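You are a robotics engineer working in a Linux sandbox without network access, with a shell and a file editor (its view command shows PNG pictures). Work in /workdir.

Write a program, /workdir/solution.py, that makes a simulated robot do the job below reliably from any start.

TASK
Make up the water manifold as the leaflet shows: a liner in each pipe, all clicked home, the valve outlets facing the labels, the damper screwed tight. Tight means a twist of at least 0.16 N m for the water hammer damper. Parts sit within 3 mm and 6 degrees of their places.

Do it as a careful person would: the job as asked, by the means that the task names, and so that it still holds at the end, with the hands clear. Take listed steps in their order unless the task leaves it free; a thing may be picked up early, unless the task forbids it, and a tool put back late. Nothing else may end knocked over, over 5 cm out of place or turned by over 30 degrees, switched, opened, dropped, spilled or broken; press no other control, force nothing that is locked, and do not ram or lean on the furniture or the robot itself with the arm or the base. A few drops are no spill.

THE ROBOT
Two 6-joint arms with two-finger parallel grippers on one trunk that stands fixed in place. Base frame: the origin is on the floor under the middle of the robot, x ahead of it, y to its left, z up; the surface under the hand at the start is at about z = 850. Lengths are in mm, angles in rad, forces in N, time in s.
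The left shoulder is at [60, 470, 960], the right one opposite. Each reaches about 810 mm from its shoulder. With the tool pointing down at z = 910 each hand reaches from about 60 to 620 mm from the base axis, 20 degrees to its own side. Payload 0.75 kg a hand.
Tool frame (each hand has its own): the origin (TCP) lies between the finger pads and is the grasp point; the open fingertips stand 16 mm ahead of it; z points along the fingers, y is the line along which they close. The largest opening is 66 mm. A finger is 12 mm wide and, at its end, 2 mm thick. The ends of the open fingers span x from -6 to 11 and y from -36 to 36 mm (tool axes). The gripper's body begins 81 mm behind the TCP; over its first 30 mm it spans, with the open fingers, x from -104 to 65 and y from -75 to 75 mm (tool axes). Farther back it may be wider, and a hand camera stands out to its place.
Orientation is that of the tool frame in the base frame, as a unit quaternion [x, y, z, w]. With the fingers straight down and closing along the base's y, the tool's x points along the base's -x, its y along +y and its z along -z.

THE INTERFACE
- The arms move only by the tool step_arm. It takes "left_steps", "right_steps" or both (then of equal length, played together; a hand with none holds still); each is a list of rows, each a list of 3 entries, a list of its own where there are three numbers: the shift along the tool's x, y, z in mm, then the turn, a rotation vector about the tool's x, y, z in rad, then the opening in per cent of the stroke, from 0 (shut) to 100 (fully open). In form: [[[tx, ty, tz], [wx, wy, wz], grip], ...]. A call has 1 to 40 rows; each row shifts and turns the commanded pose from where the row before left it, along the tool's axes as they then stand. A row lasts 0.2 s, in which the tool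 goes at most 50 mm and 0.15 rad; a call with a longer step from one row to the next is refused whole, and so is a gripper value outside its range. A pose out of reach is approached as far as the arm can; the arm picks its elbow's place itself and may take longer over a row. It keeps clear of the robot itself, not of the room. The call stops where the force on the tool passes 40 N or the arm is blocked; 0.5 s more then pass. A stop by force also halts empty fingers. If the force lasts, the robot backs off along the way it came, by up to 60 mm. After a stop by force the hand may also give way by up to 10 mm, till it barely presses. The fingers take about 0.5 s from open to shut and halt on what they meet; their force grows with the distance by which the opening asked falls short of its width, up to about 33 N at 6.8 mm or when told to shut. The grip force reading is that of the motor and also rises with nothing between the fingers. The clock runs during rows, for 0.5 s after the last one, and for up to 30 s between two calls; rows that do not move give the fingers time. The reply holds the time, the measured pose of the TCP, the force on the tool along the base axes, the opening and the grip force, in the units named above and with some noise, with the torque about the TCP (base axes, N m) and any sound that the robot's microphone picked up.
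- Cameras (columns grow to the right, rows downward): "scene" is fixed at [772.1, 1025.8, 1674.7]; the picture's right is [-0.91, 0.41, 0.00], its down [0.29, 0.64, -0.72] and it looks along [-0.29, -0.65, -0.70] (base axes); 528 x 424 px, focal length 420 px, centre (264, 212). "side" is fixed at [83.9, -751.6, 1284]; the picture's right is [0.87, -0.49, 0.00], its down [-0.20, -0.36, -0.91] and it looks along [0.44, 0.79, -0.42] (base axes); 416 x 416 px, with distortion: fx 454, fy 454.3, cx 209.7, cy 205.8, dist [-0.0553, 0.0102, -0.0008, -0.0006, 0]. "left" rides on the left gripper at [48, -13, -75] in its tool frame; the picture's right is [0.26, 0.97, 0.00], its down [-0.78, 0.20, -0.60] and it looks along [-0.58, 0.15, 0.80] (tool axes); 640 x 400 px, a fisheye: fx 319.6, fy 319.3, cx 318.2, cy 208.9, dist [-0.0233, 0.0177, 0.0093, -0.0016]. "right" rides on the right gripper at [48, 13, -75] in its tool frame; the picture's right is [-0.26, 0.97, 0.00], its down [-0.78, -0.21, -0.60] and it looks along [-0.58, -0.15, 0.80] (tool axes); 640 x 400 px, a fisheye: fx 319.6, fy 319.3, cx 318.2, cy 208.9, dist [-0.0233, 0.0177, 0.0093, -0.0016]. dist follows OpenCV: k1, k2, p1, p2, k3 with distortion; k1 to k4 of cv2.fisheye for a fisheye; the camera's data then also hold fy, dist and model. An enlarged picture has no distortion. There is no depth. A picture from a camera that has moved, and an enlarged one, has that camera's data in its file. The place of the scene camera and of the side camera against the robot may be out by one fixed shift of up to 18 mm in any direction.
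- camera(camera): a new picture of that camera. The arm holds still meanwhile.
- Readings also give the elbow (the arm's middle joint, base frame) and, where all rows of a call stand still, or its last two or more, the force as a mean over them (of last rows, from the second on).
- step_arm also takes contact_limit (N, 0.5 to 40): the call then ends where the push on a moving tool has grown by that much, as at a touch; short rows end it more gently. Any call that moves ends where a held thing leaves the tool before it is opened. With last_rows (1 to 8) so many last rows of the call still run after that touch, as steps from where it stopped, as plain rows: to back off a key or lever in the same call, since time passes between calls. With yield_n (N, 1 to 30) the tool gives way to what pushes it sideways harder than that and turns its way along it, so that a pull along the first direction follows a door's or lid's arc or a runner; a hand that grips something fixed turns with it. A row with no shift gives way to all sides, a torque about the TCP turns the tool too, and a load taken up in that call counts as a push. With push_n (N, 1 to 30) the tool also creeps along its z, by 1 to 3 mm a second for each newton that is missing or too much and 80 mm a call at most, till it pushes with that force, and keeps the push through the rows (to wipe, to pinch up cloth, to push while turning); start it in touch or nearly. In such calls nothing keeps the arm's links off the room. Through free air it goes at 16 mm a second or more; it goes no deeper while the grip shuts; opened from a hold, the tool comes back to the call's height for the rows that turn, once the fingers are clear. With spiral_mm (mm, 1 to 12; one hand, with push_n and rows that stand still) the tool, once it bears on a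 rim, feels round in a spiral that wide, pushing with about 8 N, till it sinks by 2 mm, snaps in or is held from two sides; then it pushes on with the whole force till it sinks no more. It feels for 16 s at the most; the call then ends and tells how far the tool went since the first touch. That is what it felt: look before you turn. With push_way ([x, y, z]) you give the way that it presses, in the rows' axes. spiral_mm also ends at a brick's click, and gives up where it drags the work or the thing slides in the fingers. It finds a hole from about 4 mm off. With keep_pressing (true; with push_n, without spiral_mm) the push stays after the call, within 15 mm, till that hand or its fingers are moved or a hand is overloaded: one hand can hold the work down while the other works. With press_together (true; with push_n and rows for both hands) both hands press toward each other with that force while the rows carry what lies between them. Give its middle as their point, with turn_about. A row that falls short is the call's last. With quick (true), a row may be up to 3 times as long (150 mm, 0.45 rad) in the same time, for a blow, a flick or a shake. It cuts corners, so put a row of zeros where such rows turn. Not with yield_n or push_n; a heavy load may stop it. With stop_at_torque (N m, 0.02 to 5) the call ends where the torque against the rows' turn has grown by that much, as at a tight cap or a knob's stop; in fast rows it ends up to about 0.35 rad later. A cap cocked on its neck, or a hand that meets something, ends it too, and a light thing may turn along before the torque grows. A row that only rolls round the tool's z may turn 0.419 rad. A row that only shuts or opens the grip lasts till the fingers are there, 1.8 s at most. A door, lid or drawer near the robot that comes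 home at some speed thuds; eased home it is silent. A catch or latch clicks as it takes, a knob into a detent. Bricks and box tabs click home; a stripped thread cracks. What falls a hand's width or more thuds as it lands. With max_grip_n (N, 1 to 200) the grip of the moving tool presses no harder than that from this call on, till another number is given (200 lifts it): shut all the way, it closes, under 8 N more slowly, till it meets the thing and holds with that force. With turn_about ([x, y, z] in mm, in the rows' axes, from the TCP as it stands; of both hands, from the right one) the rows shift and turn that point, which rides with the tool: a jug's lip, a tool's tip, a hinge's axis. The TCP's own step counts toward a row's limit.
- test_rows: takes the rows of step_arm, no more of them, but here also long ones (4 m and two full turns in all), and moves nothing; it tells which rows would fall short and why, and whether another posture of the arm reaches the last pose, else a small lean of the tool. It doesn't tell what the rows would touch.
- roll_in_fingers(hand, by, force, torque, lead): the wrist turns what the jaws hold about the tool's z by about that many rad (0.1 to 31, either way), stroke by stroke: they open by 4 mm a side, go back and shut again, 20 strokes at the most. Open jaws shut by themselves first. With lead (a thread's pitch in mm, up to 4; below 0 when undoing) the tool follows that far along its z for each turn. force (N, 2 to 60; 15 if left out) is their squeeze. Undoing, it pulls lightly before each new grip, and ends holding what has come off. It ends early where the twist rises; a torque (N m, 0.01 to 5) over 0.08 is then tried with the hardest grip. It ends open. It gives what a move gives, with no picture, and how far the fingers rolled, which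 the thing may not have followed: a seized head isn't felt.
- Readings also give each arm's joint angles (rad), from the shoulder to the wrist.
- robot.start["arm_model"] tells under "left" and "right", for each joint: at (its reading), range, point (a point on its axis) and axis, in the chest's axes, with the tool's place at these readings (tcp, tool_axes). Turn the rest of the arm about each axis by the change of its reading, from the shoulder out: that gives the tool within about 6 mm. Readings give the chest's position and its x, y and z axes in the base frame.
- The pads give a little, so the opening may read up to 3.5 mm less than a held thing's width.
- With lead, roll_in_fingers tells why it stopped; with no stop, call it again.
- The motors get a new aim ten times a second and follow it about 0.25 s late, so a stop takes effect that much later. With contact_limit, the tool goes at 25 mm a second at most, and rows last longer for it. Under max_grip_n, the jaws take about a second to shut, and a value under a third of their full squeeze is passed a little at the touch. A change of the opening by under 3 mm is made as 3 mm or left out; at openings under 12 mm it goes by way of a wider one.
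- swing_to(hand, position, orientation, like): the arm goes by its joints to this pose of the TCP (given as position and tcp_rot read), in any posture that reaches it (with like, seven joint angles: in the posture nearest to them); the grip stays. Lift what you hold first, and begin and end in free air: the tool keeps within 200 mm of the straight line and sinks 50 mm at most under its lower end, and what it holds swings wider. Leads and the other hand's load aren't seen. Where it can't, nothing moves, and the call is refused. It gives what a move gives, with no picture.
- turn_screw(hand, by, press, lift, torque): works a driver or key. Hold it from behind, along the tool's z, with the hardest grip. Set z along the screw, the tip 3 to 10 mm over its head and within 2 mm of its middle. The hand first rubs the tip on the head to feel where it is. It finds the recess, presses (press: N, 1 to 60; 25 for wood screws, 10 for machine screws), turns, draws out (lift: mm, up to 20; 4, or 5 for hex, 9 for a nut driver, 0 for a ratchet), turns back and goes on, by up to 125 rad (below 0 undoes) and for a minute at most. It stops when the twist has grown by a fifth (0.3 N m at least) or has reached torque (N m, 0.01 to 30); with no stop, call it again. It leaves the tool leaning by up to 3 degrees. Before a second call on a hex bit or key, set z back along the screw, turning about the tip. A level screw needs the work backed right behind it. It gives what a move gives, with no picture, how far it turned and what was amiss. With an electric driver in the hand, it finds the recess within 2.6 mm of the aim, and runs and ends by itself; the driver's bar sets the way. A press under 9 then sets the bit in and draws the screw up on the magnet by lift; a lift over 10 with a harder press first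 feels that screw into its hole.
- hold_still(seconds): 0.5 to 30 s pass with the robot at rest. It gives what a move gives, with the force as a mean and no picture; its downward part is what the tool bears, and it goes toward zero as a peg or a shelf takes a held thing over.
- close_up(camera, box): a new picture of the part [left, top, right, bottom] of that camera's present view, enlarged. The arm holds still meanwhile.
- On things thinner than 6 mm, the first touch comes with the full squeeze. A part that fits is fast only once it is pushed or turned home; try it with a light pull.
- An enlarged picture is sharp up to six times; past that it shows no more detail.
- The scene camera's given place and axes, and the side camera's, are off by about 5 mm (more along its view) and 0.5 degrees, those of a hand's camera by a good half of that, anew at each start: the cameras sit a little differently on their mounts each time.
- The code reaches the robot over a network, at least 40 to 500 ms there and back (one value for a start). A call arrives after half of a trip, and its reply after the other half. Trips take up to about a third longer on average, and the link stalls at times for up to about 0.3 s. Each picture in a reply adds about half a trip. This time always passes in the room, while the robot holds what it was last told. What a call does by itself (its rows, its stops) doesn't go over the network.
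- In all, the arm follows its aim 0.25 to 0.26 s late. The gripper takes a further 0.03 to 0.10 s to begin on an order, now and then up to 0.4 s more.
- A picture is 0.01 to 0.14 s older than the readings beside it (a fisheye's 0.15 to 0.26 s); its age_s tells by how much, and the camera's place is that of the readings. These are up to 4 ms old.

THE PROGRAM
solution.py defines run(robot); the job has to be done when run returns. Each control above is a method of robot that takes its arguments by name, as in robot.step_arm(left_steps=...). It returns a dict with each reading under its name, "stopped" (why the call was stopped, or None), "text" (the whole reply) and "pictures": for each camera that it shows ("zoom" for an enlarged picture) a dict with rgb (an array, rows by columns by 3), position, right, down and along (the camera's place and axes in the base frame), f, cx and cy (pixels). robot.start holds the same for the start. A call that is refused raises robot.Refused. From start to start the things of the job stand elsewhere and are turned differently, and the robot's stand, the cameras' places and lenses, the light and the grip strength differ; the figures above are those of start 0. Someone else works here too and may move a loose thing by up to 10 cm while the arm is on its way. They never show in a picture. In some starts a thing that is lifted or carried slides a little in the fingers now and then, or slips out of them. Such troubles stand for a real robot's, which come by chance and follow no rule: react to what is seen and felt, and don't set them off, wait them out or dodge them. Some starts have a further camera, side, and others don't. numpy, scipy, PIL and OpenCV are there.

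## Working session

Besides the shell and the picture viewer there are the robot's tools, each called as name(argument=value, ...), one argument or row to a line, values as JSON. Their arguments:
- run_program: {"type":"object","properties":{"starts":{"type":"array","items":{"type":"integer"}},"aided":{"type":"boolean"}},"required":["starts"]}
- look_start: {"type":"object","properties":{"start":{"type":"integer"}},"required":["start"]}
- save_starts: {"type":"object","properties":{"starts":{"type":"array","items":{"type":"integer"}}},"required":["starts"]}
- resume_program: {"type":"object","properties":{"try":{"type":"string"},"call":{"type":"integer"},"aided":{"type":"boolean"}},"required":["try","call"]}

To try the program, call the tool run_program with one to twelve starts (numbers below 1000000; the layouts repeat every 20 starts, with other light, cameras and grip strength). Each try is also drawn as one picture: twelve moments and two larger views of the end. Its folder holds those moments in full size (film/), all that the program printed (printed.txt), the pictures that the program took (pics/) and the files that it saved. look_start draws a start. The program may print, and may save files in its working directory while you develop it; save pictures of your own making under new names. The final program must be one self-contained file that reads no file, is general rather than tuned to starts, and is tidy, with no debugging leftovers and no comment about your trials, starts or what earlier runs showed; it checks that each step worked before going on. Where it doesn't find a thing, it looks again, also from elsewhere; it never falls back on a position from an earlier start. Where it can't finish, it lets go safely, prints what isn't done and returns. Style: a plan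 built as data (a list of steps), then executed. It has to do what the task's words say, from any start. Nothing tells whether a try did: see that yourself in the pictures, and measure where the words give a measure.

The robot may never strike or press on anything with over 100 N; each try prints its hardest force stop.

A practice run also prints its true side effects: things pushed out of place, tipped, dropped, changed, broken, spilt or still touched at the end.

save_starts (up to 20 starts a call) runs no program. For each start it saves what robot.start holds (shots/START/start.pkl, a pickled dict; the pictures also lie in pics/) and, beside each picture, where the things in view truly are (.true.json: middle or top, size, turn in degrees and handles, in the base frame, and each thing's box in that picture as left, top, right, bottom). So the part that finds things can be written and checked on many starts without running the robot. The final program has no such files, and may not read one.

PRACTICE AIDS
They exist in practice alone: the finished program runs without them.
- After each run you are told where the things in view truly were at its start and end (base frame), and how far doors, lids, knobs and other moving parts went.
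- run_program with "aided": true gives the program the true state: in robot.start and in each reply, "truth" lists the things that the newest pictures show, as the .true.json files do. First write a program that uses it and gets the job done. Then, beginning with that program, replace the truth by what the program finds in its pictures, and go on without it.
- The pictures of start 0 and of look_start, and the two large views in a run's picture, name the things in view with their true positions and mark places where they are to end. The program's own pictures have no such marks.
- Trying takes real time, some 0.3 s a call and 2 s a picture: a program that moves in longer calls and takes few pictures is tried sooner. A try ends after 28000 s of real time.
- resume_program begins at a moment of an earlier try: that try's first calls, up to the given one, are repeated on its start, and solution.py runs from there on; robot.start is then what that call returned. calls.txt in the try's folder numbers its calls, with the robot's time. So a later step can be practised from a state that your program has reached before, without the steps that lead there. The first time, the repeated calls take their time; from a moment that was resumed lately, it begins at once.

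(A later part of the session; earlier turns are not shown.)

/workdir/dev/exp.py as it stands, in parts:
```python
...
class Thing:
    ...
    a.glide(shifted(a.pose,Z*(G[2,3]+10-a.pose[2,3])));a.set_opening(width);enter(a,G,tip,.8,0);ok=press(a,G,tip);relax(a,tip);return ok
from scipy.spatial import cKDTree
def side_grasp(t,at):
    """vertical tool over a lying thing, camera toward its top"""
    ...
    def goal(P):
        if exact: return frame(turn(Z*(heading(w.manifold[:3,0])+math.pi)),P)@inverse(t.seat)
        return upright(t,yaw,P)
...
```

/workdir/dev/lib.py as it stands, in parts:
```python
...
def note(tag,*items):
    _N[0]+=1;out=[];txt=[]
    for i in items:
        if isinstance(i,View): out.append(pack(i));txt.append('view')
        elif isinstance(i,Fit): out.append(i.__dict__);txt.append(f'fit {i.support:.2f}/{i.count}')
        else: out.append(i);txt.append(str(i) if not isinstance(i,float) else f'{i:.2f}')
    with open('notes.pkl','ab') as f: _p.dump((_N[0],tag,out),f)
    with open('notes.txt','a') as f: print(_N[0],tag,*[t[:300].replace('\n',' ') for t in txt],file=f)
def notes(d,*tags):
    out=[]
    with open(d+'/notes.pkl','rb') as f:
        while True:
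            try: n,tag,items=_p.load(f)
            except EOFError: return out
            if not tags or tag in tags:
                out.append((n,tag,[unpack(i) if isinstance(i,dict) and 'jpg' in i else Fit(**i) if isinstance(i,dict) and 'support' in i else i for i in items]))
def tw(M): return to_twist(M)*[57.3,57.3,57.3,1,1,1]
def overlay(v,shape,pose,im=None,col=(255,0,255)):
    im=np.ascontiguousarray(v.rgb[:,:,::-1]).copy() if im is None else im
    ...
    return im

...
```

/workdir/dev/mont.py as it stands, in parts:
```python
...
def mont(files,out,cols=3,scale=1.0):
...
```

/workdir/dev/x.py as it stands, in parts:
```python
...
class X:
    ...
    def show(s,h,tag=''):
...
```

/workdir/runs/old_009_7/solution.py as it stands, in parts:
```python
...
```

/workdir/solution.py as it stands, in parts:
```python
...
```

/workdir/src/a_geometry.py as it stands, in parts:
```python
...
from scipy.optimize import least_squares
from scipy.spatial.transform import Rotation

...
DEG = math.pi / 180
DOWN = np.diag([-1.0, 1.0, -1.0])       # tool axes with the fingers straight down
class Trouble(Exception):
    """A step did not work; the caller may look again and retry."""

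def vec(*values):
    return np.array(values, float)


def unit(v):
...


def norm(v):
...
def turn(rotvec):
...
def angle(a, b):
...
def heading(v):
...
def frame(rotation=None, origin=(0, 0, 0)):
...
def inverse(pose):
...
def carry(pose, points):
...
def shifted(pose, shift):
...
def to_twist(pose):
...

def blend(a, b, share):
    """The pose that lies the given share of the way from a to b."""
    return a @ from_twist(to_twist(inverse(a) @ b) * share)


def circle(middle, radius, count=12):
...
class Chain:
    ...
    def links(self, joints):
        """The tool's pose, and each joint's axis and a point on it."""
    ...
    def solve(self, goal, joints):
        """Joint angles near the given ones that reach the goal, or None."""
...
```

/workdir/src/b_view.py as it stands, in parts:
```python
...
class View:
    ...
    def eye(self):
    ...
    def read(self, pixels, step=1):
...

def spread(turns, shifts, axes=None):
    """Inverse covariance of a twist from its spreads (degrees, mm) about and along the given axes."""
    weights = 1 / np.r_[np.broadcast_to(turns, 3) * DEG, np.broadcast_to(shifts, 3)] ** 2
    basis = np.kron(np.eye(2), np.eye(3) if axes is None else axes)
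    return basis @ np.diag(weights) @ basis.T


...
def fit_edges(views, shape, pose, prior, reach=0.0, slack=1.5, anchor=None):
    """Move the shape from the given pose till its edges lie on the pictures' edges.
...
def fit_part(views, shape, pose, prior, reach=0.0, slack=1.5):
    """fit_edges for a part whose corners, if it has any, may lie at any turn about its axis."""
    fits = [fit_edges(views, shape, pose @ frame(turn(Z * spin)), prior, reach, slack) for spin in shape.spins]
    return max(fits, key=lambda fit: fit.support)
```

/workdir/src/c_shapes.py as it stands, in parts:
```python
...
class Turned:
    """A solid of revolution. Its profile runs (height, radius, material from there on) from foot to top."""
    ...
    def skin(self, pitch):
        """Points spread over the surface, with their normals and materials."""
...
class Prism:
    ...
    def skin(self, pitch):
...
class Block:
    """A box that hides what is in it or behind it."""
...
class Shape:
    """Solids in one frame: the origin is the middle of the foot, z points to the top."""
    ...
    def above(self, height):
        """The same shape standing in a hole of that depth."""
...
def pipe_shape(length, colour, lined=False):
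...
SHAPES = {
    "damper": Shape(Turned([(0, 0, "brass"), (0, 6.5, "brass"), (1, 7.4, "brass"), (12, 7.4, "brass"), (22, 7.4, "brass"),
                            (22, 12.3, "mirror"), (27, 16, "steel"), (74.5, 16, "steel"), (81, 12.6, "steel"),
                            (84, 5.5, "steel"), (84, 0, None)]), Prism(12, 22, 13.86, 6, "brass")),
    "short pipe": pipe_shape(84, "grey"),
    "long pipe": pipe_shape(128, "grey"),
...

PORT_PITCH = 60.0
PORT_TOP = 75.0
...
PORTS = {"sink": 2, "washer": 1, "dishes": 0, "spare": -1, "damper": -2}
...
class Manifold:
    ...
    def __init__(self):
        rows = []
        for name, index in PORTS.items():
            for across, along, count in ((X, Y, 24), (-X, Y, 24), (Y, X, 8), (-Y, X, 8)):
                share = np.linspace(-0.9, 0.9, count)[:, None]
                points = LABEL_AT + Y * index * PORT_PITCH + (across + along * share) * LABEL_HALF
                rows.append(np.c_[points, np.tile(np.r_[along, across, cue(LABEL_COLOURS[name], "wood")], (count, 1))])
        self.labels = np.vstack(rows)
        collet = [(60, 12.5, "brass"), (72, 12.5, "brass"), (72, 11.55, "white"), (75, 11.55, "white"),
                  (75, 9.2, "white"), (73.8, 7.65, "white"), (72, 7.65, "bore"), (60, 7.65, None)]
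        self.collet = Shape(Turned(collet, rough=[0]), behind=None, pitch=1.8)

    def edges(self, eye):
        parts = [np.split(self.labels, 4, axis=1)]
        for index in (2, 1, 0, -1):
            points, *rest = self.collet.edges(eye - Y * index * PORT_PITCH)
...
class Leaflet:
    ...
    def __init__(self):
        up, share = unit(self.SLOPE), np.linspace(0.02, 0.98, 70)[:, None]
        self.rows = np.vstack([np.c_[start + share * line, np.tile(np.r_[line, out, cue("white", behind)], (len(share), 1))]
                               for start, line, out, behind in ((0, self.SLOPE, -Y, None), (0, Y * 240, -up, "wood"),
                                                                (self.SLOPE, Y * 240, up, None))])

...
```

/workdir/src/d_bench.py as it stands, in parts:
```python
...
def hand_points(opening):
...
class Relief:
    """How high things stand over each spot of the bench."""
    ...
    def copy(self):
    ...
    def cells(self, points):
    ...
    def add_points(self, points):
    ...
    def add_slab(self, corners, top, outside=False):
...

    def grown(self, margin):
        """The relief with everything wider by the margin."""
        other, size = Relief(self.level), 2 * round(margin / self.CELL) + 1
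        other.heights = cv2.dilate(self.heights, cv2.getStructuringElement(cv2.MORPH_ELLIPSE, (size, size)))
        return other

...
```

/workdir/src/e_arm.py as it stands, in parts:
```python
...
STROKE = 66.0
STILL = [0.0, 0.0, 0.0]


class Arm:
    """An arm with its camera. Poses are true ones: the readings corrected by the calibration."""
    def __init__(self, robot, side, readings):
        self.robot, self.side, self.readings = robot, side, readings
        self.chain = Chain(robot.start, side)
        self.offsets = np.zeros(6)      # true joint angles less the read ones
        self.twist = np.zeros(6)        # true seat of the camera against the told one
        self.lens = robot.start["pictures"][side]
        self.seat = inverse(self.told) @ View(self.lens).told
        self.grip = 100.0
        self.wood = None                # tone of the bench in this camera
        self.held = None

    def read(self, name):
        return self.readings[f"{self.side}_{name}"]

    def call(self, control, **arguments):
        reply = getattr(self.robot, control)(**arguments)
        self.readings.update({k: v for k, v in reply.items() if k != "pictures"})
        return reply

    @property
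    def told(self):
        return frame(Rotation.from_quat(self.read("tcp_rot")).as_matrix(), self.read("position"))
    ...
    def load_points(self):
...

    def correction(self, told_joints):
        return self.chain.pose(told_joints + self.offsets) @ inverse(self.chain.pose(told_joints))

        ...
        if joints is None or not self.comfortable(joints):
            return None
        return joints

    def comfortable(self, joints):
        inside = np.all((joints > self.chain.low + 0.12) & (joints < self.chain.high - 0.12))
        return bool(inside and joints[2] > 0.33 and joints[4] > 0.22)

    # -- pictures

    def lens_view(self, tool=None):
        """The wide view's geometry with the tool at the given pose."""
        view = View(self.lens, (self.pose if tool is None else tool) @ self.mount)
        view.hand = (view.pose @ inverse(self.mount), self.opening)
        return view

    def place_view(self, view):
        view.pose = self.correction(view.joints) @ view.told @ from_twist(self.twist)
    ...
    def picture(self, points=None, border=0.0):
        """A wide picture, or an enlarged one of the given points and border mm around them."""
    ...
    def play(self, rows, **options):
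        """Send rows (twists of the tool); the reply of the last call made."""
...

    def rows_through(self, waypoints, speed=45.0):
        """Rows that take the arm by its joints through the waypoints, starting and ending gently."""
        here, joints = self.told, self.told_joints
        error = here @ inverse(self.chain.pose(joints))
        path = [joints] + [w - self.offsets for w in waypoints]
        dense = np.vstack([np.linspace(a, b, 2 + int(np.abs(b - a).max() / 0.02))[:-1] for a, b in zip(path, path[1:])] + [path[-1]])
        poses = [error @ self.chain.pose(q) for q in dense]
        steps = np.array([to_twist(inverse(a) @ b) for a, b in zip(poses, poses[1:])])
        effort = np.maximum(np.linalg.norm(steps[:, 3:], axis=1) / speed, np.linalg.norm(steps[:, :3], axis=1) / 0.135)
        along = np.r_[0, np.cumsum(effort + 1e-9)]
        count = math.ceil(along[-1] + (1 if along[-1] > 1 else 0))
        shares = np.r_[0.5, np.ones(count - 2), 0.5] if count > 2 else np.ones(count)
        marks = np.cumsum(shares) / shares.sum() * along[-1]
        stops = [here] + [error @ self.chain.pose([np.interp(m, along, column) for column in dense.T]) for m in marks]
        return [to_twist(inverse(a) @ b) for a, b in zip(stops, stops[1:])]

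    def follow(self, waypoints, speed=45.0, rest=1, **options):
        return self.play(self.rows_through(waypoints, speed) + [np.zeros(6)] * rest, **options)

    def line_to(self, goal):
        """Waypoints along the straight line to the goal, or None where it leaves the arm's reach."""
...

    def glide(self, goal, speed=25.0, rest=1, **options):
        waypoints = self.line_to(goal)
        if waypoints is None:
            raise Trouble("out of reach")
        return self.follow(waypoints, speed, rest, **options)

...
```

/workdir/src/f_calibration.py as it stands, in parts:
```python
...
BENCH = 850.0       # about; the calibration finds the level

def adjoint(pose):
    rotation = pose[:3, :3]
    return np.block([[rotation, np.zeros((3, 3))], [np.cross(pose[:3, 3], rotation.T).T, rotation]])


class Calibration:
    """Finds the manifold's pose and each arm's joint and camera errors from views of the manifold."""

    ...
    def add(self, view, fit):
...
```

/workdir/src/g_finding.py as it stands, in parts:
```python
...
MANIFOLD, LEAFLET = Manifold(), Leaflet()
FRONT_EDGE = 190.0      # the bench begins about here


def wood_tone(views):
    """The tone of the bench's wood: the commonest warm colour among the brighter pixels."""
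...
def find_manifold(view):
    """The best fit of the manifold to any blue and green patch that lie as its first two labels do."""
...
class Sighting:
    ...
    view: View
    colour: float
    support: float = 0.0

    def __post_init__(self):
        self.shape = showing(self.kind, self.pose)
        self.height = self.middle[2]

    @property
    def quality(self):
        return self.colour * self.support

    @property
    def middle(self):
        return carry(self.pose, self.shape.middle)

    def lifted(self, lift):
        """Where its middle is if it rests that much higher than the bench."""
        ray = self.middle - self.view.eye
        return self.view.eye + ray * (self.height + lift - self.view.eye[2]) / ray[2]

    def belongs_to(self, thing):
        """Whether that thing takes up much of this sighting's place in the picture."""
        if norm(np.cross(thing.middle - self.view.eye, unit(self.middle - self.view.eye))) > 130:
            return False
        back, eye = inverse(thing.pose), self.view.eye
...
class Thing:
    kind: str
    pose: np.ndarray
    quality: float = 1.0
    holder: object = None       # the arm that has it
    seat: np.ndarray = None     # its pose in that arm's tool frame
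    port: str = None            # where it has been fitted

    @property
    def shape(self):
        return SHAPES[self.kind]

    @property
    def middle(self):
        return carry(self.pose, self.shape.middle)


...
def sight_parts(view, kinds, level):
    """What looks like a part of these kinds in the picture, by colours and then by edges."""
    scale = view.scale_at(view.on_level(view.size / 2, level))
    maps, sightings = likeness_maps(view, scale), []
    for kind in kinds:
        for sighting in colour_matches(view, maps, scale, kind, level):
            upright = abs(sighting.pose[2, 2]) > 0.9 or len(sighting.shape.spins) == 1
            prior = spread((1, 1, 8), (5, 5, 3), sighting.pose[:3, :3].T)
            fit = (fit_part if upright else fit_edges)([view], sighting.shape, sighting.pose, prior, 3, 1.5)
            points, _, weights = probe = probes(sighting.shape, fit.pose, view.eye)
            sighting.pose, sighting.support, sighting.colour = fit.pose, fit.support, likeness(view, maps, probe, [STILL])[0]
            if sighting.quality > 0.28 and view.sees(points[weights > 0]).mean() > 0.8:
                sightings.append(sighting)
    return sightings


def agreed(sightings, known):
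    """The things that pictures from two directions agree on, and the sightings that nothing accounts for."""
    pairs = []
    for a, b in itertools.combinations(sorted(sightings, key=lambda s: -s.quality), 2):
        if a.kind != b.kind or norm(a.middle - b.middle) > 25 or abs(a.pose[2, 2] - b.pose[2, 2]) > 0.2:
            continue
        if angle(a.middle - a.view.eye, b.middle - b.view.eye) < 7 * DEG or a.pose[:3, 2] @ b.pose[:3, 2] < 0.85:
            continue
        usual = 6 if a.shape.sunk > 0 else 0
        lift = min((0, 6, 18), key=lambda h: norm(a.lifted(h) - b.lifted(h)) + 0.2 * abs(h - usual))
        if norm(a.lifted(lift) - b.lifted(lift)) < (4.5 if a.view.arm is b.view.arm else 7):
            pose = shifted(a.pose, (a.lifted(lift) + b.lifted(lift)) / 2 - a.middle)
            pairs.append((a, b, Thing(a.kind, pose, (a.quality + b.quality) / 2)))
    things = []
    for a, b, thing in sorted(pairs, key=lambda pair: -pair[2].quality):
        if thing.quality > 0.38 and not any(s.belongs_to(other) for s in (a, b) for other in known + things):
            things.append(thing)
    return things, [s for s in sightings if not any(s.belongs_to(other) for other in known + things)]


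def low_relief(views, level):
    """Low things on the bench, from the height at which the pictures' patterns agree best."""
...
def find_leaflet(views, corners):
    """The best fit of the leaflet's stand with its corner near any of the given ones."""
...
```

```bash
cd /workdir && cat runs/015_start0/solution.py | cut -c1-260; cat runs/019_start0/solution.py | cut -c1-260; cat runs/016_start0/notes.txt | cut -c1-200 | grep -v "settle" | head -90
```

```text
import sys; sys.path.insert(0,'/workdir/dev')
from exp import *
def run(robot):
    w=restore(robot,'/workdir/runs/010_start0/cp_hover.pkl');a=w.left;G=w.G;t=a.held;tip=t.seat[:3,3];P=carry(G,tip)
    enter(a,G,tip);a.glide(shifted(G,-Z*20),12)
    ok=press(a,G,tip,32);relax(a,tip);a.set_opening(30);a.held=t.holder=None;t.pose=frame(None,P-Z*22)
    if not ok: top_push(a,P+Z*107,-30*DEG)
    a.glide(shifted(a.pose,Z*40));pipe=t
    checkpoint(w,'pipe')
    t=w.things[4]
    pick(w,a,t,top_grasp(t,37,-30*DEG),14)
    a.glide(shifted(a.pose,Z*50),15);in_hand(a)
    G=upright(t,-30*DEG,carry(pipe.pose,Z*128))
    w.travel(a,a.reach(shifted(G,Z*25-G[:3,0]*12)));in_hand(a)
    v=a.picture(circle(carry(pipe.pose,Z*128),16));v.screens=[(t.shape,a.pose@t.seat)]
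    f=fit_edges([v],pipe.shape,pipe.pose,spread(.3,(3,3,.7)),4,1.5);note('target',v,f,pipe.kind,tw(inverse(pipe.pose)@f.pose))
    P=carry(f.pose,Z*128);w.G=G=upright(t,-30*DEG,P);tip=t.seat[:3,3];checkpoint(w,'liner')
    enter(a,G,tip,.5);note('pic',a.picture(circle(P,16)));a.glide(shifted(G,-Z*17),10);note('pic',a.picture(circle(P,16)))
    a.set_opening(24);note('pic',a.picture(circle(P,16)))
    a.held=t.holder=None;t.pose=frame(None,P-Z*25)
    top_push(a,P+Z*3,-30*DEG);a.glide(shifted(a.pose,Z*30));a.set_opening(30);note('pic',a.picture(circle(P,16)))
    checkpoint(w,'lined')
import sys; sys.path.insert(0,'/workdir/dev')
from exp import *
def run(robot):
    w=restore(robot,'/workdir/runs/017_start0/cp_in.pkl');a=w.left;r=w.right;t=a.held
    note('range',a.chain.low,a.chain.high,a.joints)
    P=carry(w.manifold,(0,-120,74))
    best=None
    for hd in range(60,130,10):
      for lean in (75,70,65,60):
        R=turn(Z*hd*DEG)@turn(-Y*lean*DEG)@turn(Z*math.pi)@DOWN
        for flip in (0,math.pi):
            R2=R@turn(Z*flip);s=R2@SIGHT['right']
            G=frame(R2,P+Z*20-R2@(SIGHT['right']*260+r.mount[:3,3]));q=r.reach(G)
            if q is not None and w.clearance(r,q,w.relief().grown(10))>25 and (best is None or -s[2]<best[0]): best=(-s[2],q)
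    note('best',*best);w.travel(r,best[1])
    def side(tag): note(tag,r.picture(circle(P+Z*5,18),5))
    side('side')
    def roll(by,**o):
        n=math.ceil(abs(by)/.3);rr=a.play([np.r_[0,0,by/n,0,0,0]]*n+[np.zeros(6)],**o)
        note('roll',by,a.joints[5],a.pose[:3,3]-P,a.read('contact_force'),a.read('torque'),rr['stopped'],heard(rr));return rr
    for s in range(7):
        a.set_opening(42);roll(a.joints[5]-2.7)
        G=frame(turn_onto(a.pose[:3,2],-Z)@a.pose[:3,:3],np.r_[P[:2],P[2]+58]);settle(a,G,.7,4,False)
        a.set_opening(0);note('grip',a.opening,a.pose[:3,3]-P,a.read('contact_force'),a.read('torque'))
        a.play([give(a,P,-Z*8)])
        stop=False
        while a.joints[5]>-1.7 and not stop:
            stop=roll(1.0,stop_at_torque=.2)['stopped']
        relax(a,-Z*0);side('side')
        if stop: break
    a.set_opening(50);a.glide(shifted(a.pose,Z*60));side('end');note('end',r.picture(circle(P+Z*35,55)))
1 look view fit 0.87/204 valve [ 0.2   0.64 -4.42  0.25 -2.91 -0.29]
7 gripped valve 22.40 32.50 [-69.32  69.06 -68.94 -10.31   1.14   6.17]
8 in hand view fit 0.89/180 valve [ 0.11  1.23 -1.23  1.95  0.98  2.45]
9 seat [-7.84 -0.79  5.18] [ 1.   -0.02  0.  ]
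10 checkpoint picked 115
11 meet 1.56 11.94 (320, -50, 1000, 110, 65, 3.141592653589793) [0.66 0.28 1.76 1.29 1.12 1.23] [1.09 0.43 1.11 0.04 1.17 1.41]
12 in hand view fit 0.85/180 valve [ 0.37 -0.51  0.85 -0.96 -0.18  0.47]
13 seat [-7.36  0.17  5.35] [ 1.   -0.01  0.01]
14 taker view fit 0.84/239 valve [1.08 0.04 0.25 1.63 0.75 0.25]
21 pic view
22 both 23.60 [-3.5, 8.0, -0.9] [-0.9, -1.4, 0.0]
23 in hand view fit 0.84/187 valve [ 0.2  -0.68  0.16  0.6  -1.15  0.52]
24 seat [ 1.1  -0.11 39.46] [-0.02  0.01 -1.  ]
25 checkpoint handed 134
26 in hand view fit 0.84/189 valve [-0.08 -0.22  0.16  0.35 -0.52  0.02]
27 seat [ 1.46  0.42 39.44] [-0.02  0.   -1.  ]
28 target view fit 0.42/372 long pipe [ 0.55  0.36 -0.   -1.25  0.38 -0.09]
29 enter [1.98 1.49 7.62] [7.1, -6.7, 3.5] [ 0.62 -0.13  0.  ]
30 enter [0.67 1.04 6.36] [5.7, -4.7, 3.3] [0.17 0.12 0.09]
31 enter [0.11 0.05 3.02] [6.6, -6.5, 2.8] [ 0.05 -0.1   0.05]
32 enter [-0.37  0.26  0.82] [6.7, -6.4, 3.5] [ 0.05 -0.1   0.03]
33 enter [ 0.09 -0.48 -0.41] [5.7, -3.9, 2.8] [-0.29  0.03  0.02]
34 enter [-0.19 -0.19 -1.91] [5.4, -5.1, 4.4] [-0.29  0.03  0.  ]
35 enter [-0.13 -0.09 -2.03] [3.9, -4.4, 5.7] [-0.28  0.26 -0.  ]
36 enter [-0.4   0.31 -5.12] [3.3, -3.1, 3.6] [-0.28  0.26 -0.03]
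37 pic view
38 press [  0.08   0.81 -15.3 ] [2.3, -1.2, 12.1] [-0.38  0.73  0.1 ] [] False
39 press [ -0.35   1.22 -16.07] [-0.1, 1.7, 13.5] [-0.27  0.5  -0.01] [] False
40 press [ -0.39   1.11 -17.06] [-1.8, 3.8, 16.6] [-0.17  0.02 -0.01] [] False
41 press [ -0.09   0.99 -17.66] [1.1, 1.3, 21.1] [-0.06  0.02 -0.01] [] False
42 press [ -0.27   0.92 -21.81] [0.8, 1.9, 21.0] [ 0.37 -0.69 -0.03] ['heard: snap'] False
43 relax [-1.2, 4.2, -4.3]
44 look view fit 0.86/237 valve [-0.1   0.11 -0.09 -0.03 -0.04 -0.18]
45 checkpoint valve 156
46 look view fit 0.59/93 blue wheel [ 0.02 -0.03 -0.   -4.05  1.47 -1.13]
52 gripped blue wheel 32.40 33.40 [ 47.09 173.51   0.32  -0.16  -0.01  21.3 ]
53 in hand view fit 0.70/86 blue wheel [-1.01 -0.78 -0.01  0.67 -0.6   0.88]
54 seat [-1.04 -0.19 20.41] [ 0.03  0.01 -1.  ]
55 in hand view fit 0.75/84 blue wheel [-0.01 -0.07 -0.01 -0.38  0.71 -0.57]
56 seat [-0.37  0.23 21.01] [ 0.03  0.01 -1.  ]
57 target view fit 0.84/161 valve [-0.15  0.31 -0.11  0.53  0.11  0.79]
58 enter [1.23 2.45 8.16] [7.4, -7.2, 4.2] [ 0.38 -0.54 -0.26]
59 enter [1.16 0.95 5.37] [6.9, -6.5, 4.8] [ 0.06  0.02 -0.19]
60 enter [-0.02 -0.27  3.77] [7.1, -5.5, 4.0] [ 0.15 -0.09  0.16]
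61 enter [-0.19  0.14  1.88] [6.5, -5.2, 3.4] [ 0.15 -0.09  0.26]
62 enter [-0.03 -0.8  -1.88] [6.8, -6.3, 5.2] [-0.06  0.44 -0.15]
63 enter [ 0.22 -0.76 -3.06] [6.4, -5.2, 4.1] [-0.19  0.35 -0.28]
64 enter [-0.16 -0.39 -3.36] [3.2, -2.1, 0.5] [-0.19  0.35 -0.29]
65 enter [-0.15 -0.34 -3.46] [3.6, -3.9, 3.4] [-0.08  0.32 -0.29]
66 enter [ 0.15  0.04 -5.84] [4.4, -4.3, 3.1] [-0.08  0.32 -0.2 ]
67 pic view
68 press [ 0.03  0.13 -6.24] [-0.3, 1.7, 2.0] [-0.22  0.24 -0.09] [] False
69 press [  0.02   0.11 -10.47] [0.9, -0.5, 2.5] [ 0.03 -0.53  0.26] [] False
70 press [ -0.06   0.24 -10.86] [0.5, -0.5, 8.3] [ 0.04 -0.53  0.26] [] False
71 press [  0.23  -0.17 -11.08] [3.9, -1.9, 17.0] [ 0.04 -0.53  0.25] [] False
72 press [  0.28  -0.06 -11.29] [4.4, -3.2, 22.8] [ 0.07 -0.42  0.25] [] False
73 press [  0.37   0.2  -12.49] [5.6, -2.1, 27.0] [ 0.13 -0.2   0.24] ['heard: snap'] False
74 relax [0.6, 0.7, -5.4]
75 look view fit 0.70/92 blue wheel [ 0.7  -0.79  0.    0.05  0.01  0.03]
76 checkpoint wheel 191
```

```bash
cd /workdir && grep -n "pic\|man " runs/017_start0/notes.txt | head; grep -n "pic" runs/015_start0/notes.txt | head; python3 - <<'E'
import sys;sys.path.insert(0,'/workdir/dev')
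from det import *
a=notes('runs/017_start0','pic','man');b=notes('runs/015_start0','pic')
M=[it[1].pose for n,t,it in a if t=='man'][0]
v=[it[0] for n,t,it in a if t=='pic'][1]
sh=Shape(Turned([(60,13.5,"brass"),(74,13.5,"brass"),(74,9.2,"brass"),(72.5,7.65,"bore"),(60,7.65,None)],rough=[0],creases=[2]),behind=None)
f=fit_edges([v],sh,M@frame(None,Y*-120),spread(.2,(3,3,.7)),4,1.5);print(f.support,tw(inverse(M)@f.pose))
mont([v.rgb[:,:,::-1].copy(),overlay(v,sh,f.pose)]+[it[0].rgb[:,:,::-1].copy() for n,t,it in b],'/workdir/v/m.png',3,.7)
E
```

```text
20:20 pic view
26:26 man view fit 0.95/187 [ 0.16 -0.29  0.01 -1.6  -0.21 -0.62]
27:27 pic view
37:37 pic view
50:50 pic view
51:51 pic view
52:52 pic view
68:68 pic view
0.7529029896701591 [  -0.     -0.01   -0.     -0.03 -120.03    0.67]
```

View /workdir/v/m.png

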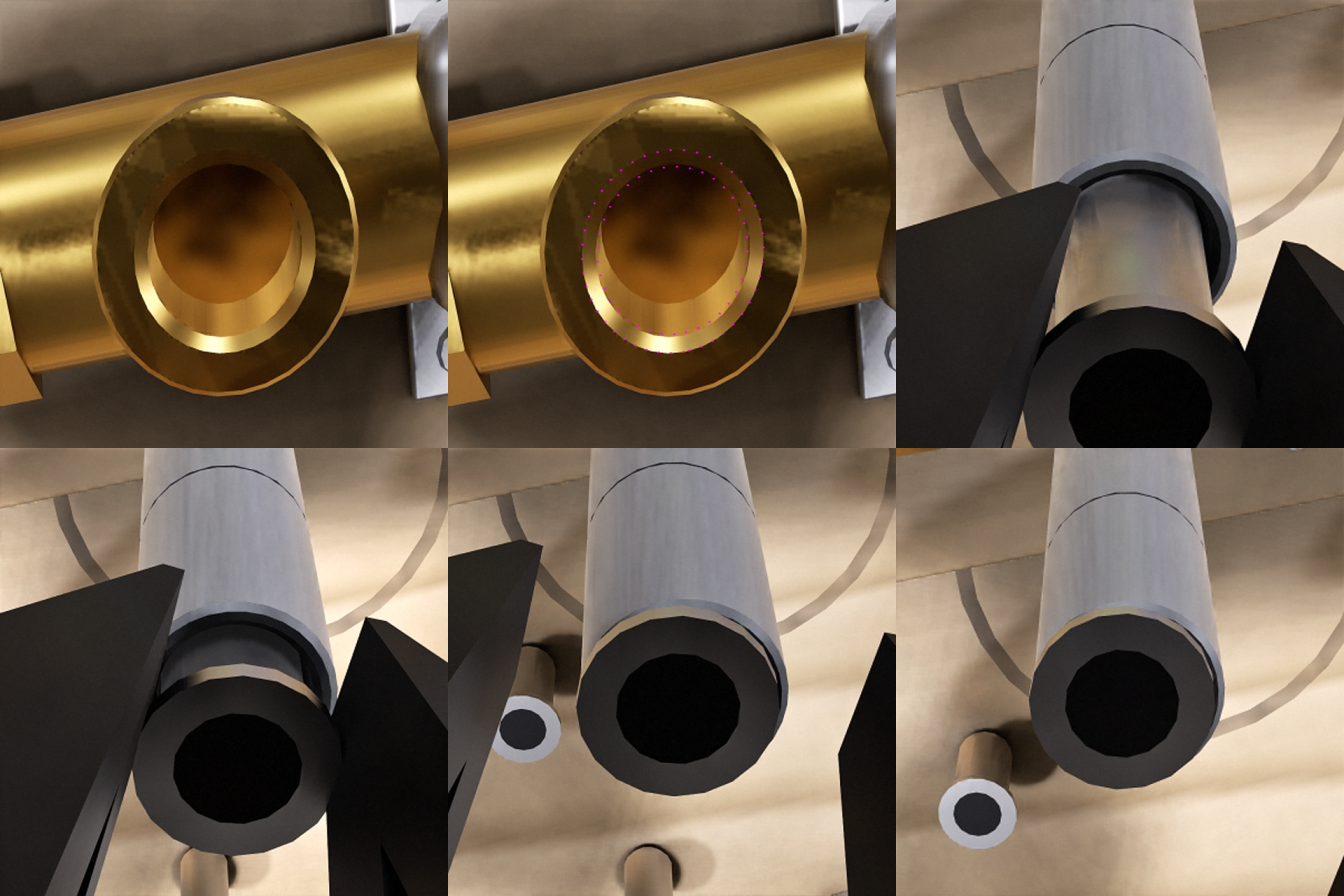

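```bash
cd /workdir && cp -r src src_old && python3 - <<'E'
import re
def sub(path,old,new,count=1):
    s=open(path).read();assert old in s,(path,old);open(path,'w').write(s.replace(old,new,count))
# geometry
sub('src/a_geometry.py','''def blend(a, b, share):''','''def adjoint(pose):
    """Takes a twist from the pose's own frame to the outer one."""
    rotation = pose[:3, :3]
    return np.block([[rotation, np.zeros((3, 3))], [np.cross(pose[:3, 3], rotation.T).T, rotation]])


def blend(a, b, share):''')
sub('src/f_calibration.py','''def adjoint(pose):
    rotation = pose[:3, :3]
    return np.block([[rotation, np.zeros((3, 3))], [np.cross(pose[:3, 3], rotation.T).T, rotation]])


''','')
sub('src/a_geometry.py','''from scipy.spatial.transform''','''from scipy.spatial import cKDTree
from scipy.spatial.transform''')
sub('src/b_view.py','''def spread(turns, shifts, axes=None):
    """Inverse covariance of a twist from its spreads (degrees, mm) about and along the given axes."""
    weights = 1 / np.r_[np.broadcast_to(turns, 3) * DEG, np.broadcast_to(shifts, 3)] ** 2
    basis = np.kron(np.eye(2), np.eye(3) if axes is None else axes)
    return basis @ np.diag(weights) @ basis.T
''','''def spread(turns, shifts, about=np.eye(4)):
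    """Inverse covariance of a twist from its spreads (degrees, mm) about and along the axes of the given frame."""
    weights = 1 / np.r_[np.broadcast_to(turns, 3) * DEG, np.broadcast_to(shifts, 3)] ** 2
    basis = adjoint(inverse(about))
    return basis.T @ np.diag(weights) @ basis
''')
sub('src/b_view.py','''    fits = [fit_edges(views, shape, pose @ frame(turn(Z * spin)), prior, reach, slack) for spin in shape.spins]
''','''    spins = [frame(turn(Z * spin)) for spin in shape.spins]
    fits = [fit_edges(views, shape, pose @ spin, adjoint(spin).T @ prior @ adjoint(spin), reach, slack) for spin in spins]
''')
sub('src/g_finding.py','''spread((1, 1, 8), (5, 5, 3), sighting.pose[:3, :3].T)''','''spread((1, 1, 8), (5, 5, 3), frame(sighting.pose[:3, :3].T, sighting.shape.middle))''')
sub('src/g_finding.py','''        usual = 6 if a.shape.sunk > 0 else 0
        lift = min((0, 6, 18), key=lambda h: norm(a.lifted(h) - b.lifted(h)) + 0.2 * abs(h - usual))
''','''        lifts = (RACK_FLOOR,) if a.shape.sunk > 0 else (0, RACK_FLOOR, MANIFOLD.board.high[2])
        lift = min(lifts, key=lambda h: norm(a.lifted(h) - b.lifted(h)) + 0.2 * h)
''')
sub('src/g_finding.py','''FRONT_EDGE = 190.0      # the bench begins about here
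''','''FRONT_EDGE = 190.0      # the bench begins about here
RACK_FLOOR = 6.0        # what stands in the rack stands this much higher
''')
sub('src/g_finding.py','''    port: str = None            # where it has been fitted
''','''    place: np.ndarray = None    # its pose on the manifold once it has been put there
''')
sub('src/g_finding.py','''    @property
    def middle(self):
        return carry(self.pose, self.shape.middle)


def colour_matches''','''    @property
    def middle(self):
        return carry(self.pose, self.shape.middle)

    @property
    def points(self):
        return carry(self.pose, self.shape.skin[0])


def colour_matches''')
# shapes
sub('src/c_shapes.py','''        self.collet = Shape(Turned(collet, rough=[0]), behind=None, pitch=1.8)
''','''        self.collet = Shape(Turned(collet, rough=[0]), behind=None, pitch=1.8)
        boss = [(60, 13.5, "brass"), (73.3, 13.5, "brass"), (74, 12.9, "brass"), (74, 9.2, "brass"), (72.5, 7.65, "bore"),
                (60, 7.65, None)]
        self.boss = Shape(Turned(boss, rough=[0], creases=[1, 2, 3]), behind=None, pitch=1.8)
''')
sub('src/c_shapes.py','''PORT_PITCH = 60.0''','''LINED = {kind: pipe_shape(SHAPES[kind].length, SHAPES[kind].colour, True) for kind in SHAPES if "pipe" in kind}

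PORT_PITCH = 60.0''')
sub('src/c_shapes.py','''}

LINED''','''}
LINED''')
# relief
s=open('src/d_bench.py').read()
s=s[:s.index('    def grown(self, margin):')]+'''    def add_block(self, block, pose):
        (x0, y0, _), (x1, y1, top) = block.low, block.high
        self.add_slab(carry(pose, [(x0, y0, 0), (x1, y0, 0), (x1, y1, 0), (x0, y1, 0)]), pose[2, 3] + top)

    def merged(self, other):
        both = self.copy()
        np.maximum(both.heights, other.heights, out=both.heights)
        return both

    def grown(self, margin, rise=0.0):
        """The relief with everything on the bench wider by the margin and higher by the rise."""
        other, size = Relief(self.level), 2 * round(margin / self.CELL) + 1
        other.heights = cv2.dilate(self.heights, cv2.getStructuringElement(cv2.MORPH_ELLIPSE, (size, size)))
        other.heights[other.heights > self.level + 1] += rise
        return other

    def gap(self, points):
        """The least height of the points over what is under them."""
        return float((points[..., 2] - self.heights[self.cells(points)]).min())

    def hits(self, points):
        """How many of the points lie in something that stands on the bench."""
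        heights = self.heights[self.cells(points)]
        return int(((points[..., 2] < heights) & (heights > self.level + 1)).sum())
'''
open('src/d_bench.py','w').write(s)
# arm
sub('src/e_arm.py','''STILL = [0.0, 0.0, 0.0]
''','''STILL = np.zeros(6)
STIFFNESS = vec(43, 265, 227, 10, 37, 10) * 1000    # of the soft joints, N mm a radian
''')
sub('src/g_finding.py','probe, [STILL])','probe, [np.zeros(3)])')
sub('src/e_arm.py','''        self.held = None

''','''        self.held = None
        self.snaps = 0                  # heard so far while this arm moved

''')
sub('src/e_arm.py','''        return reply

    @property
    def told(self):''','''        self.snaps += any(line.startswith("heard") and "snap" in line for line in reply["text"].splitlines())
        return reply

    @property
    def told(self):''')
sub('src/e_arm.py','''    @property
    def mount(self):''','''    @property
    def push(self):
        """The upward force on the tool, the joints' friction included."""
        return self.read("contact_force")[2]

    @property
    def mount(self):''')
s=open('src/e_arm.py').read().replace('[np.zeros(6)]','[STILL]')
s=s[:s.index('    def glide(')]+'''    def glide(self, goal, speed=25.0):
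        """Go straight to the goal through what should be free air."""
        waypoints = self.line_to(goal)
        if waypoints is None:
            raise Trouble("out of reach")
        if self.follow(waypoints, speed)["stopped"]:
            raise Trouble(f"the {self.side} hand was stopped")

    def rise(self, height, speed=20.0):
        """Go up by that height, or as far as the arm can."""
        for share in (1, 0.7, 0.4):
            if self.line_to(shifted(self.pose, Z * height * share)) is not None:
                return self.glide(shifted(self.pose, Z * height * share), speed)

    def miss(self, goal):
        return to_twist(inverse(self.pose) @ goal)

    def settle(self, goal, tolerance=1.0, tries=3):
        """Make up for what the soft joints fall short of the goal."""
        for _ in range(tries):
            row = self.miss(goal)
            if norm(row[3:]) < tolerance and norm(row[:3]) < 0.8 * DEG:
                break
            if self.play([row / max(1, norm(row[3:]) / 30, norm(row[:3]) / 0.12)])["stopped"]:
                raise Trouble(f"the {self.side} hand was stopped")

    def give(self, point, force):
        """The row by which the joints give way to that force at the point: it adds the force without leaning aside."""
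        pose, axes, points = self.chain.links(self.joints)
        return to_twist(inverse(pose) @ self.chain.pose(self.joints + np.cross(axes, point - points) @ force / STIFFNESS))

    def relax(self, tip):
        """Stop pressing down with the tip (tool axes)."""
        if self.push > 3:
            self.play([self.give(carry(self.pose, tip), Z * (self.push + 1))])

    def aim_opening(self, width):
        self.grip = float(np.clip(100 * width / STROKE, 0, 100))

    def set_opening(self, width):
        self.aim_opening(width)
        self.play([STILL])
'''
s=s.replace('''    def follow(self, waypoints, speed=45.0, rest=1, **options):
        return self.play(self.rows_through(waypoints, speed) + [STILL] * rest, **options)''','''    def follow(self, waypoints, speed):
        return self.play(self.rows_through(waypoints, speed) + [STILL])''').replace('def rows_through(self, waypoints, speed=45.0)','def rows_through(self, waypoints, speed)')
s=s.replace('''        self.grip = 100.0
''','''        self.grip = 100.0               # the opening asked for, in per cent
''')
s=s.replace('''    # -- pictures
''','''    def strain(self, joints):
        """A cost for postures in which the arm is stretched or its wrist is far from the middle of its range."""
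        return (0.25 * abs(joints[4] - 1.2) + 0.1 * abs(joints[3]) + 0.05 * abs(joints[5]) + max(0, abs(joints[5]) - 2.6)
                + max(0, 0.8 - joints[2]) + max(0, 0.5 - joints[4]))

    # -- pictures
''')
open('src/e_arm.py','w').write(s)
E
cat > src/h_workshop.py <<'E'


# ---------------------------------------------------------------- the workshop: what is where, and how to move in it

PARKS = {"left": frame(DOWN, (270, 260, 1150)), "right": frame(DOWN, (270, -400, 1150))}
SIGHT = {"left": unit(vec(-0.25, 0.05, 1)), "right": unit(vec(-0.25, -0.05, 1))}    # clear of the fingers, tool axes


class Workshop:
    def __init__(self, robot):
        readings = {k: v for k, v in robot.start.items() if k != "pictures"}
        self.left, self.right = self.arms = [Arm(robot, side, readings) for side in ("left", "right")]
        self.level = BENCH
        self.manifold = self.leaflet = None
        self.things = []
        self.stacks = {port: [] for port in PORTS}      # what has been put on each port, from the bottom up
        self.last_seen = {}                             # where a part of some kind went missing
        self.clutter = Relief(BENCH)                    # what may stand on the bench besides the known things
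        self.clutter.heights[:] = BENCH + 140
        self.clutter.add_slab(np.array([(190, 380), (900, 380), (900, 900), (190, 900)]), BENCH + 270)

    def other(self, arm):
        return self.right if arm is self.left else self.left

    def arm_for(self, spot):
        return self.left if spot[1] > -40 else self.right

    def loose(self, kind):
        return [thing for thing in self.things if thing.kind == kind and thing.place is None and thing.holder is None]

    def move_manifold(self, pose):
        self.manifold = pose
        for thing in itertools.chain(*self.stacks.values()):
            thing.pose = pose @ thing.place

    def lose(self, thing):
        """Forget a thing that is no longer where it was."""
        if thing.holder is not None:
            thing.pose, thing.holder.held = thing.holder.pose @ thing.seat, None
        self.last_seen[thing.kind] = thing.middle
        for things in (self.things, *self.stacks.values()):
            if thing in things:
                things.remove(thing)

    def screens(self, but=()):
        """The fixtures and fitted parts, which hide what is behind them."""
        screens = [(MANIFOLD.board, self.manifold), (MANIFOLD.body, self.manifold)]
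        screens += [(LEAFLET, self.leaflet)] if self.leaflet is not None else []
        return screens + self.stack_screens(but)

    def stack_screens(self, but=()):
        return [(thing.shape, thing.pose) for thing in itertools.chain(*self.stacks.values()) if thing not in but]

    def relief(self, but=()):
        """What is known to stand on the bench."""
        relief = Relief(self.level)
        if self.manifold is not None:
            relief.add_block(MANIFOLD.board, self.manifold)
            relief.add_block(MANIFOLD.body, self.manifold)
        if self.leaflet is not None:
            for block in LEAFLET.steps:
                relief.add_block(block, self.leaflet)
        for thing in self.things:
            if thing.holder is None and thing not in but:
                relief.add_points(thing.points)
        return relief

    def airspace(self):
        """What a travelling hand stays above."""
        return self.relief().merged(self.clutter).merged(Relief(self.level + 20))

    def crowding(self, but=()):
        """A cost for how near the points of a hand come to things; it is infinite where they would touch."""
        known = self.relief(but)
        zones = [(known.grown(margin, margin / 2), weight) for margin, weight in ((14, 0.3), (9, 1), (5, 3))]
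        zones += [(self.clutter.grown(margin, margin / 2), weight) for margin, weight in ((8, 0.6), (2, 1.5))]
        touching = known.grown(2, 1)

        def cost(points):
            hits = [zone.hits(points) for zone, _ in zones]
            if hits[2] and touching.hits(points):
                return math.inf
            return sum(weight * (min(count / 4, 1) + count / 100) for count, (_, weight) in zip(hits, zones))
        return cost

    # -- moving

    def route(self, arm, goal, relief):
        """Waypoints up and across to a place over the goal, and from there down to it."""
        body = np.vstack([hand_points(arm.opening), hand_points(arm.grip * STROKE / 100), *arm.load_points()])

        def ladder(joints):
            pose, rungs = arm.chain.pose(joints), [joints]
            while len(rungs) < 15 and joints is not None:
                joints = arm.chain.solve(shifted(pose, Z * 18 * len(rungs)), joints)
                rungs += [joints] if joints is not None and joints[2] > 0.15 else []
                joints = rungs[-1] if rungs[-1] is joints else None
            return rungs

        up, down = ladder(arm.joints), ladder(goal)
        for margin in (24, 12, 4):
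            grown = relief.grown(margin)
            free = [[i for i, joints in enumerate(rungs) if grown.gap(arm.points_at(joints, body)) > margin] for rungs in (up, down)]
            for first, last in sorted(itertools.product(*free), key=sum):
                across = np.linspace(up[first], down[last], 3 + int(np.abs(up[first] - down[last]).max() / 0.04))
                if all(grown.gap(arm.points_at(joints, body)) > margin - 3 for joints in across[1:-1]):
                    return up[1:first + 1] + [down[last]], down[:last][::-1]
        raise Trouble(f"no free way for the {arm.side} hand")

    def travel(self, arm, goal, relief=None):
        """Take the arm to these joint angles through free air."""
        if goal is None:
            raise Trouble("out of reach")
        speed = 45.0 if arm.held is None else 32.0
        for waypoints in self.route(arm, goal, relief or self.airspace()):
            if waypoints and arm.follow(waypoints, speed)["stopped"]:
                raise Trouble(f"the {arm.side} hand was stopped on its way")

    def park(self, arm):
        self.travel(arm, arm.reach(PARKS[arm.side]))

    def make_room(self, arm):
        """Move the other arm out of this one's way."""
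        other = self.other(arm)
        if (other.pose[1, 3] - PARKS[other.side][1, 3]) * np.sign(PARKS[other.side][1, 3]) < -30:
            self.park(other)

    def viewpoints(self, arm, target, distance, leans, rolls, asides=(0,)):
        """Joint angles, clear of everything, from which the camera sees the target past the fingers."""
        relief, found = self.airspace().grown(16), []
        body = np.vstack([hand_points(STROKE), *arm.load_points()])
        outward = turn(Z * heading(target - arm.chain.points[1]))
        for lean, aside, roll in itertools.product(leans, asides, rolls):
            rotation = outward @ turn(X * aside * DEG) @ turn(-Y * lean * DEG) @ turn(Z * roll * DEG) @ DOWN
            joints = arm.reach(frame(rotation, target - rotation @ (SIGHT[arm.side] * distance + arm.mount[:3, 3])))
            if joints is not None and relief.gap(arm.points_at(joints, body)) > 20:
                found.append(joints)
        return found

    def face(self, arm, target, distance, dislike=lambda sight: angle(sight, -Z), asides=(0,)):
        """Bring the camera to about that distance from the target, along the line of sight that is least disliked."""
        def cost(joints):
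            return dislike(arm.chain.pose(joints)[:3, :3] @ SIGHT[arm.side]) + 0.25 * np.abs(joints - arm.joints).max()

        self.make_room(arm)
        for stretch in (1, 1.25, 1.6):
            choices = self.viewpoints(arm, target, distance * stretch, range(-14, 60, 12), (0, -35, 35, -70, 70), asides)
            if choices:
                return self.travel(arm, min(choices, key=cost))
        raise Trouble("no place to look from")
E
cat > src/i_survey.py <<'E'


# ---------------------------------------------------------------- getting to know the bench

def spot_manifold(shop):
    """Look from above till the manifold is found: the picture and the fit."""
    spots = [] if shop.manifold is None else [shop.manifold[:2, 3] + (0, 40)]
    for spot in spots + [(340, 180), (340, 60), (340, 300), (460, 180), (340, -120)]:
        spot = vec(*spot, BENCH)
        shop.face(shop.left, spot, 360)
        view = shop.left.picture(circle(spot, 170))
        if shop.left.wood is None:
            shop.left.wood = wood_tone([view])
        fit = find_manifold(view)
        note("spot", view, fit)
        if fit.support > 0.5 and fit.count > 250:
            return view, fit
    raise Trouble("the manifold was not found")


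def on_bench(pose, level):
    return frame(turn(Z * heading(pose[:3, 0])), np.r_[pose[:2, 3], level])


def calibrate(shop):
    """Find the manifold, and from it how both arms' readings err."""
    view, fit = spot_manifold(shop)
    calibration = Calibration(shop.arms, on_bench(fit.pose, BENCH))
    calibration.add(view, fit)
    for arm, count in ((shop.right, 7), (shop.left, 9)):
        shop.make_room(arm)
        sight_manifold(shop, arm, calibration, count)
    shop.manifold, shop.level = calibration.manifold, calibration.manifold[2, 3]


def sight_manifold(shop, arm, calibration, count):
    """Look at the manifold from postures that differ as much as they can."""
    choices = []
    for along, distance in itertools.product((-50, 50), (250, 330) if arm is shop.left else (260, 340, 420)):
        target = carry(calibration.manifold, (-20, along, 45))
        choices += [(joints, along) for joints in shop.viewpoints(
            arm, target, distance, (-15, 5, 25, 45), (0, -50, 50, -100, 100), (0, -25, 25))]
    if not choices:
        raise Trouble(f"the {arm.side} hand cannot come near the manifold")
    weights, chosen = vec(2, 1.5, 1.5, 1, 1.5, 0.7), [min(choices, key=lambda c: norm(c[0] - arm.joints))]
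    while len(chosen) < count:
        chosen.append(max(choices, key=lambda c: min(norm((c[0] - other[0]) * weights) for other in chosen)))
    seen = 0
    while chosen:
        joints, along = chosen.pop(int(np.argmin([np.abs(c[0] - arm.joints).max() for c in chosen])))
        shop.travel(arm, joints)
        corners = carry(calibration.manifold, [(x, along + y, z) for x, z in ((-55, 18), (12, 75)) for y in (-95, 95)])
        view = arm.picture(corners, 5 if seen else 25)
        reach, slack = (40, 4) if seen == 0 else (20, 3) if seen < 3 else (10, 2)
        fit = fit_edges([view], MANIFOLD, calibration.manifold, spread(slack * 0.6, reach * 0.6), reach, slack)
        note("sight", view, fit)
        if fit.support > 0.6 and fit.count > 150:
            calibration.add(view, fit)
            seen += 1
    if seen < 4:
        raise Trouble(f"the {arm.side} camera did not see the manifold well enough")


def scan(shop, spot, distance=380, radius=125, **options):
    """A picture of the bench around the spot, or None where no camera can be brought to see it."""
    arm = shop.arm_for(spot)
    arm.aim_opening(STROKE)
    try:
        shop.face(arm, spot, distance, **options)
    except Trouble:
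        return None
    view = arm.picture(circle(spot, radius))
    view.screens = shop.screens()
    note("tile", view, spot)
    return view


def bench_rows(shop):
    return np.arange(shop.manifold[1, 3] + 330, -500, -120)


def survey(shop, wanted):
    """Look the bench over for the leaflet's stand, the wanted parts (kind: count) and what else is in the way."""
    tiles, wide_views = [], []
    for arm in shop.arms:
        rows, views = [y for y in bench_rows(shop) if shop.arm_for((0, y)) is arm], []
        for column, x in enumerate((280, 400, 520)):
            for y in rows[::(-1) ** column]:
                views.append(scan(shop, vec(x, y, shop.level + 8)))
                if column < 2 and y > shop.manifold[1, 3] + 150:
                    wide_views.append(arm.picture())
        views = [view for view in views if view is not None]
        arm.wood = wood_tone(views)
        tiles += views
    corners = np.mgrid[190:420:6, 200:480:6, 0:1].reshape(3, -1).T + (0, shop.manifold[1, 3], shop.level)
    leaflet = find_leaflet(wide_views, corners)
    note("leaflet", leaflet, leaflet.pose[:3, 3], wide_views[0])
    if leaflet.support > 0.45:
        shop.leaflet = on_bench(leaflet.pose, shop.level)
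    for view in tiles:
        view.screens = shop.screens()
    shop.things, singles = agreed([s for view in tiles for s in sight_parts(view, wanted, shop.level)], [])
    for kind, count in wanted.items():
        for sighting in sorted((s for s in singles if s.kind == kind), key=lambda s: -s.quality)[:count + 3]:
            qualities = sorted([thing.quality for thing in shop.loose(kind)] + [0.0] * count)
            if sighting.quality > qualities[-count] + 0.12:
                confirm(shop, sighting)
        for thing in sorted(shop.loose(kind), key=lambda thing: -thing.quality)[count:]:
            shop.things.remove(thing)
    note("things", *[f"{t.kind} {t.quality:.2f} {t.middle.round()} {angle(t.pose[:3, 2], Z) / DEG:.0f};" for t in shop.things])
    map_clutter(shop, tiles)


def map_clutter(shop, tiles):
    """Replace the guess of what else stands on the bench by what the pictures show."""
    clutter = low_relief(tiles, shop.level)
    clutter.heights[shop.relief().grown(7).heights > shop.level + 1] = shop.level
    last = shop.manifold[1, 3] + (400 if shop.leaflet is not None else 290)
    clutter.add_slab(np.array([(-100, -570), (650, -570), (650, last), (-100, last)]), shop.level + 120, outside=True)
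    if shop.leaflet is None:
        clutter.add_slab(np.array([(190, last), (900, last), (900, 900), (190, 900)]), shop.level + 270)
    shop.clutter = clutter


def confirm(shop, sighting):
    """Look at something that resembles a part from other sides, and note it if it is one."""
    if not FRONT_EDGE < sighting.middle[0] < 660 or any(sighting.belongs_to(thing) for thing in shop.things):
        return False
    sightings, sights = [sighting], [unit(sighting.middle - sighting.view.eye)]

    def dislike(sight):
        return angle(sight, -Z) + sum(3 * max(0, 20 * DEG - angle(sight, other)) for other in sights)

    for _ in range(2):
        view = scan(shop, sighting.middle, 300, 45 + sighting.shape.length / 2, dislike=dislike, asides=(0, -18, 18))
        if view is None:
            return False
        sights.append(unit(sighting.middle - view.eye))
        sightings += sight_parts(view, [sighting.kind], shop.level)
        things, _ = agreed(sightings, shop.things)
        note("confirm", sighting.kind, sighting.middle, [s.quality for s in sightings], [t.middle for t in things])
        shop.things += things[:1]
        if things:
            return True
    return False


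def search(shop, kind):
    """Look for a part of that kind, outward from where one was last seen."""
    centre = np.r_[shop.last_seen.get(kind, shop.manifold[:3, 3])[:2], shop.level + 8]
    centre[0] = max(centre[0], FRONT_EDGE + 60)
    grid = [vec(x, y, centre[2]) for x in (260, 380, 500, 600) for y in bench_rows(shop)]
    tried = []
    for spot in [centre] + sorted(grid, key=lambda spot: norm(spot - centre)):
        view = scan(shop, spot)
        sightings = [] if view is None else sight_parts(view, [kind], shop.level)
        sightings = [s for s in sightings if s.quality > 0.34 and not any(s.belongs_to(thing) for thing in shop.things)]
        for sighting in sorted(sightings, key=lambda s: -s.quality)[:2]:
            if all(norm(sighting.middle - middle) > 15 or sighting.quality > quality + 0.1 for middle, quality in tried):
                tried.append((sighting.middle, sighting.quality))
                if confirm(shop, sighting):
                    return
    raise Lost(f"no {kind} was found")
E
python3 - <<'E'
def sub(path,old,new,count=1):
    s=open(path).read();assert old in s,(path,old);open(path,'w').write(s.replace(old,new,count))
sub('/workdir/src/a_geometry.py','''def vec(*values):''','''class Lost(Exception):
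    """Trying again would not help."""


def vec(*values):''')
sub('/workdir/src/e_arm.py','''    def correction(self''','''    def points_at(self, joints, body):
        """Where the body's points (tool axes) and the forearm would be at these joint angles."""
        pose, _, points = self.chain.links(joints)
        forearm = np.linspace(points[2], points[4], 12)[:, None] + 40 * np.array([X, -X, Y, -Y, -Z])
        return np.vstack([carry(pose, body), forearm.reshape(-1, 3)])

    def correction(self''')
sub('/workdir/src/c_shapes.py','''        up, share = unit(self.SLOPE)''','''        self.steps = [self.foot] + [Block((x - 4, 0, 0), (x + 4, self.WIDTH, 8 + x * self.SLOPE[2] / self.SLOPE[0]))
                                    for x in range(0, 152, 4)]
        up, share = unit(self.SLOPE)''')
sub('/workdir/src/h_workshop.py','''            pose, rungs = arm.chain.pose(joints), [joints]
            while len(rungs) < 15 and joints is not None:
                joints = arm.chain.solve(shifted(pose, Z * 18 * len(rungs)), joints)
                rungs += [joints] if joints is not None and joints[2] > 0.15 else []
                joints = rungs[-1] if rungs[-1] is joints else None
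            return rungs
''','''            pose, rungs = arm.chain.pose(joints), [joints]
            for rise in range(18, 270, 18):
                higher = arm.chain.solve(shifted(pose, Z * rise), rungs[-1])
                if higher is None or higher[2] < 0.15 or higher[4] < 0.1:
                    break
                rungs.append(higher)
            return rungs
''')
E
```

```text
(no output)
```

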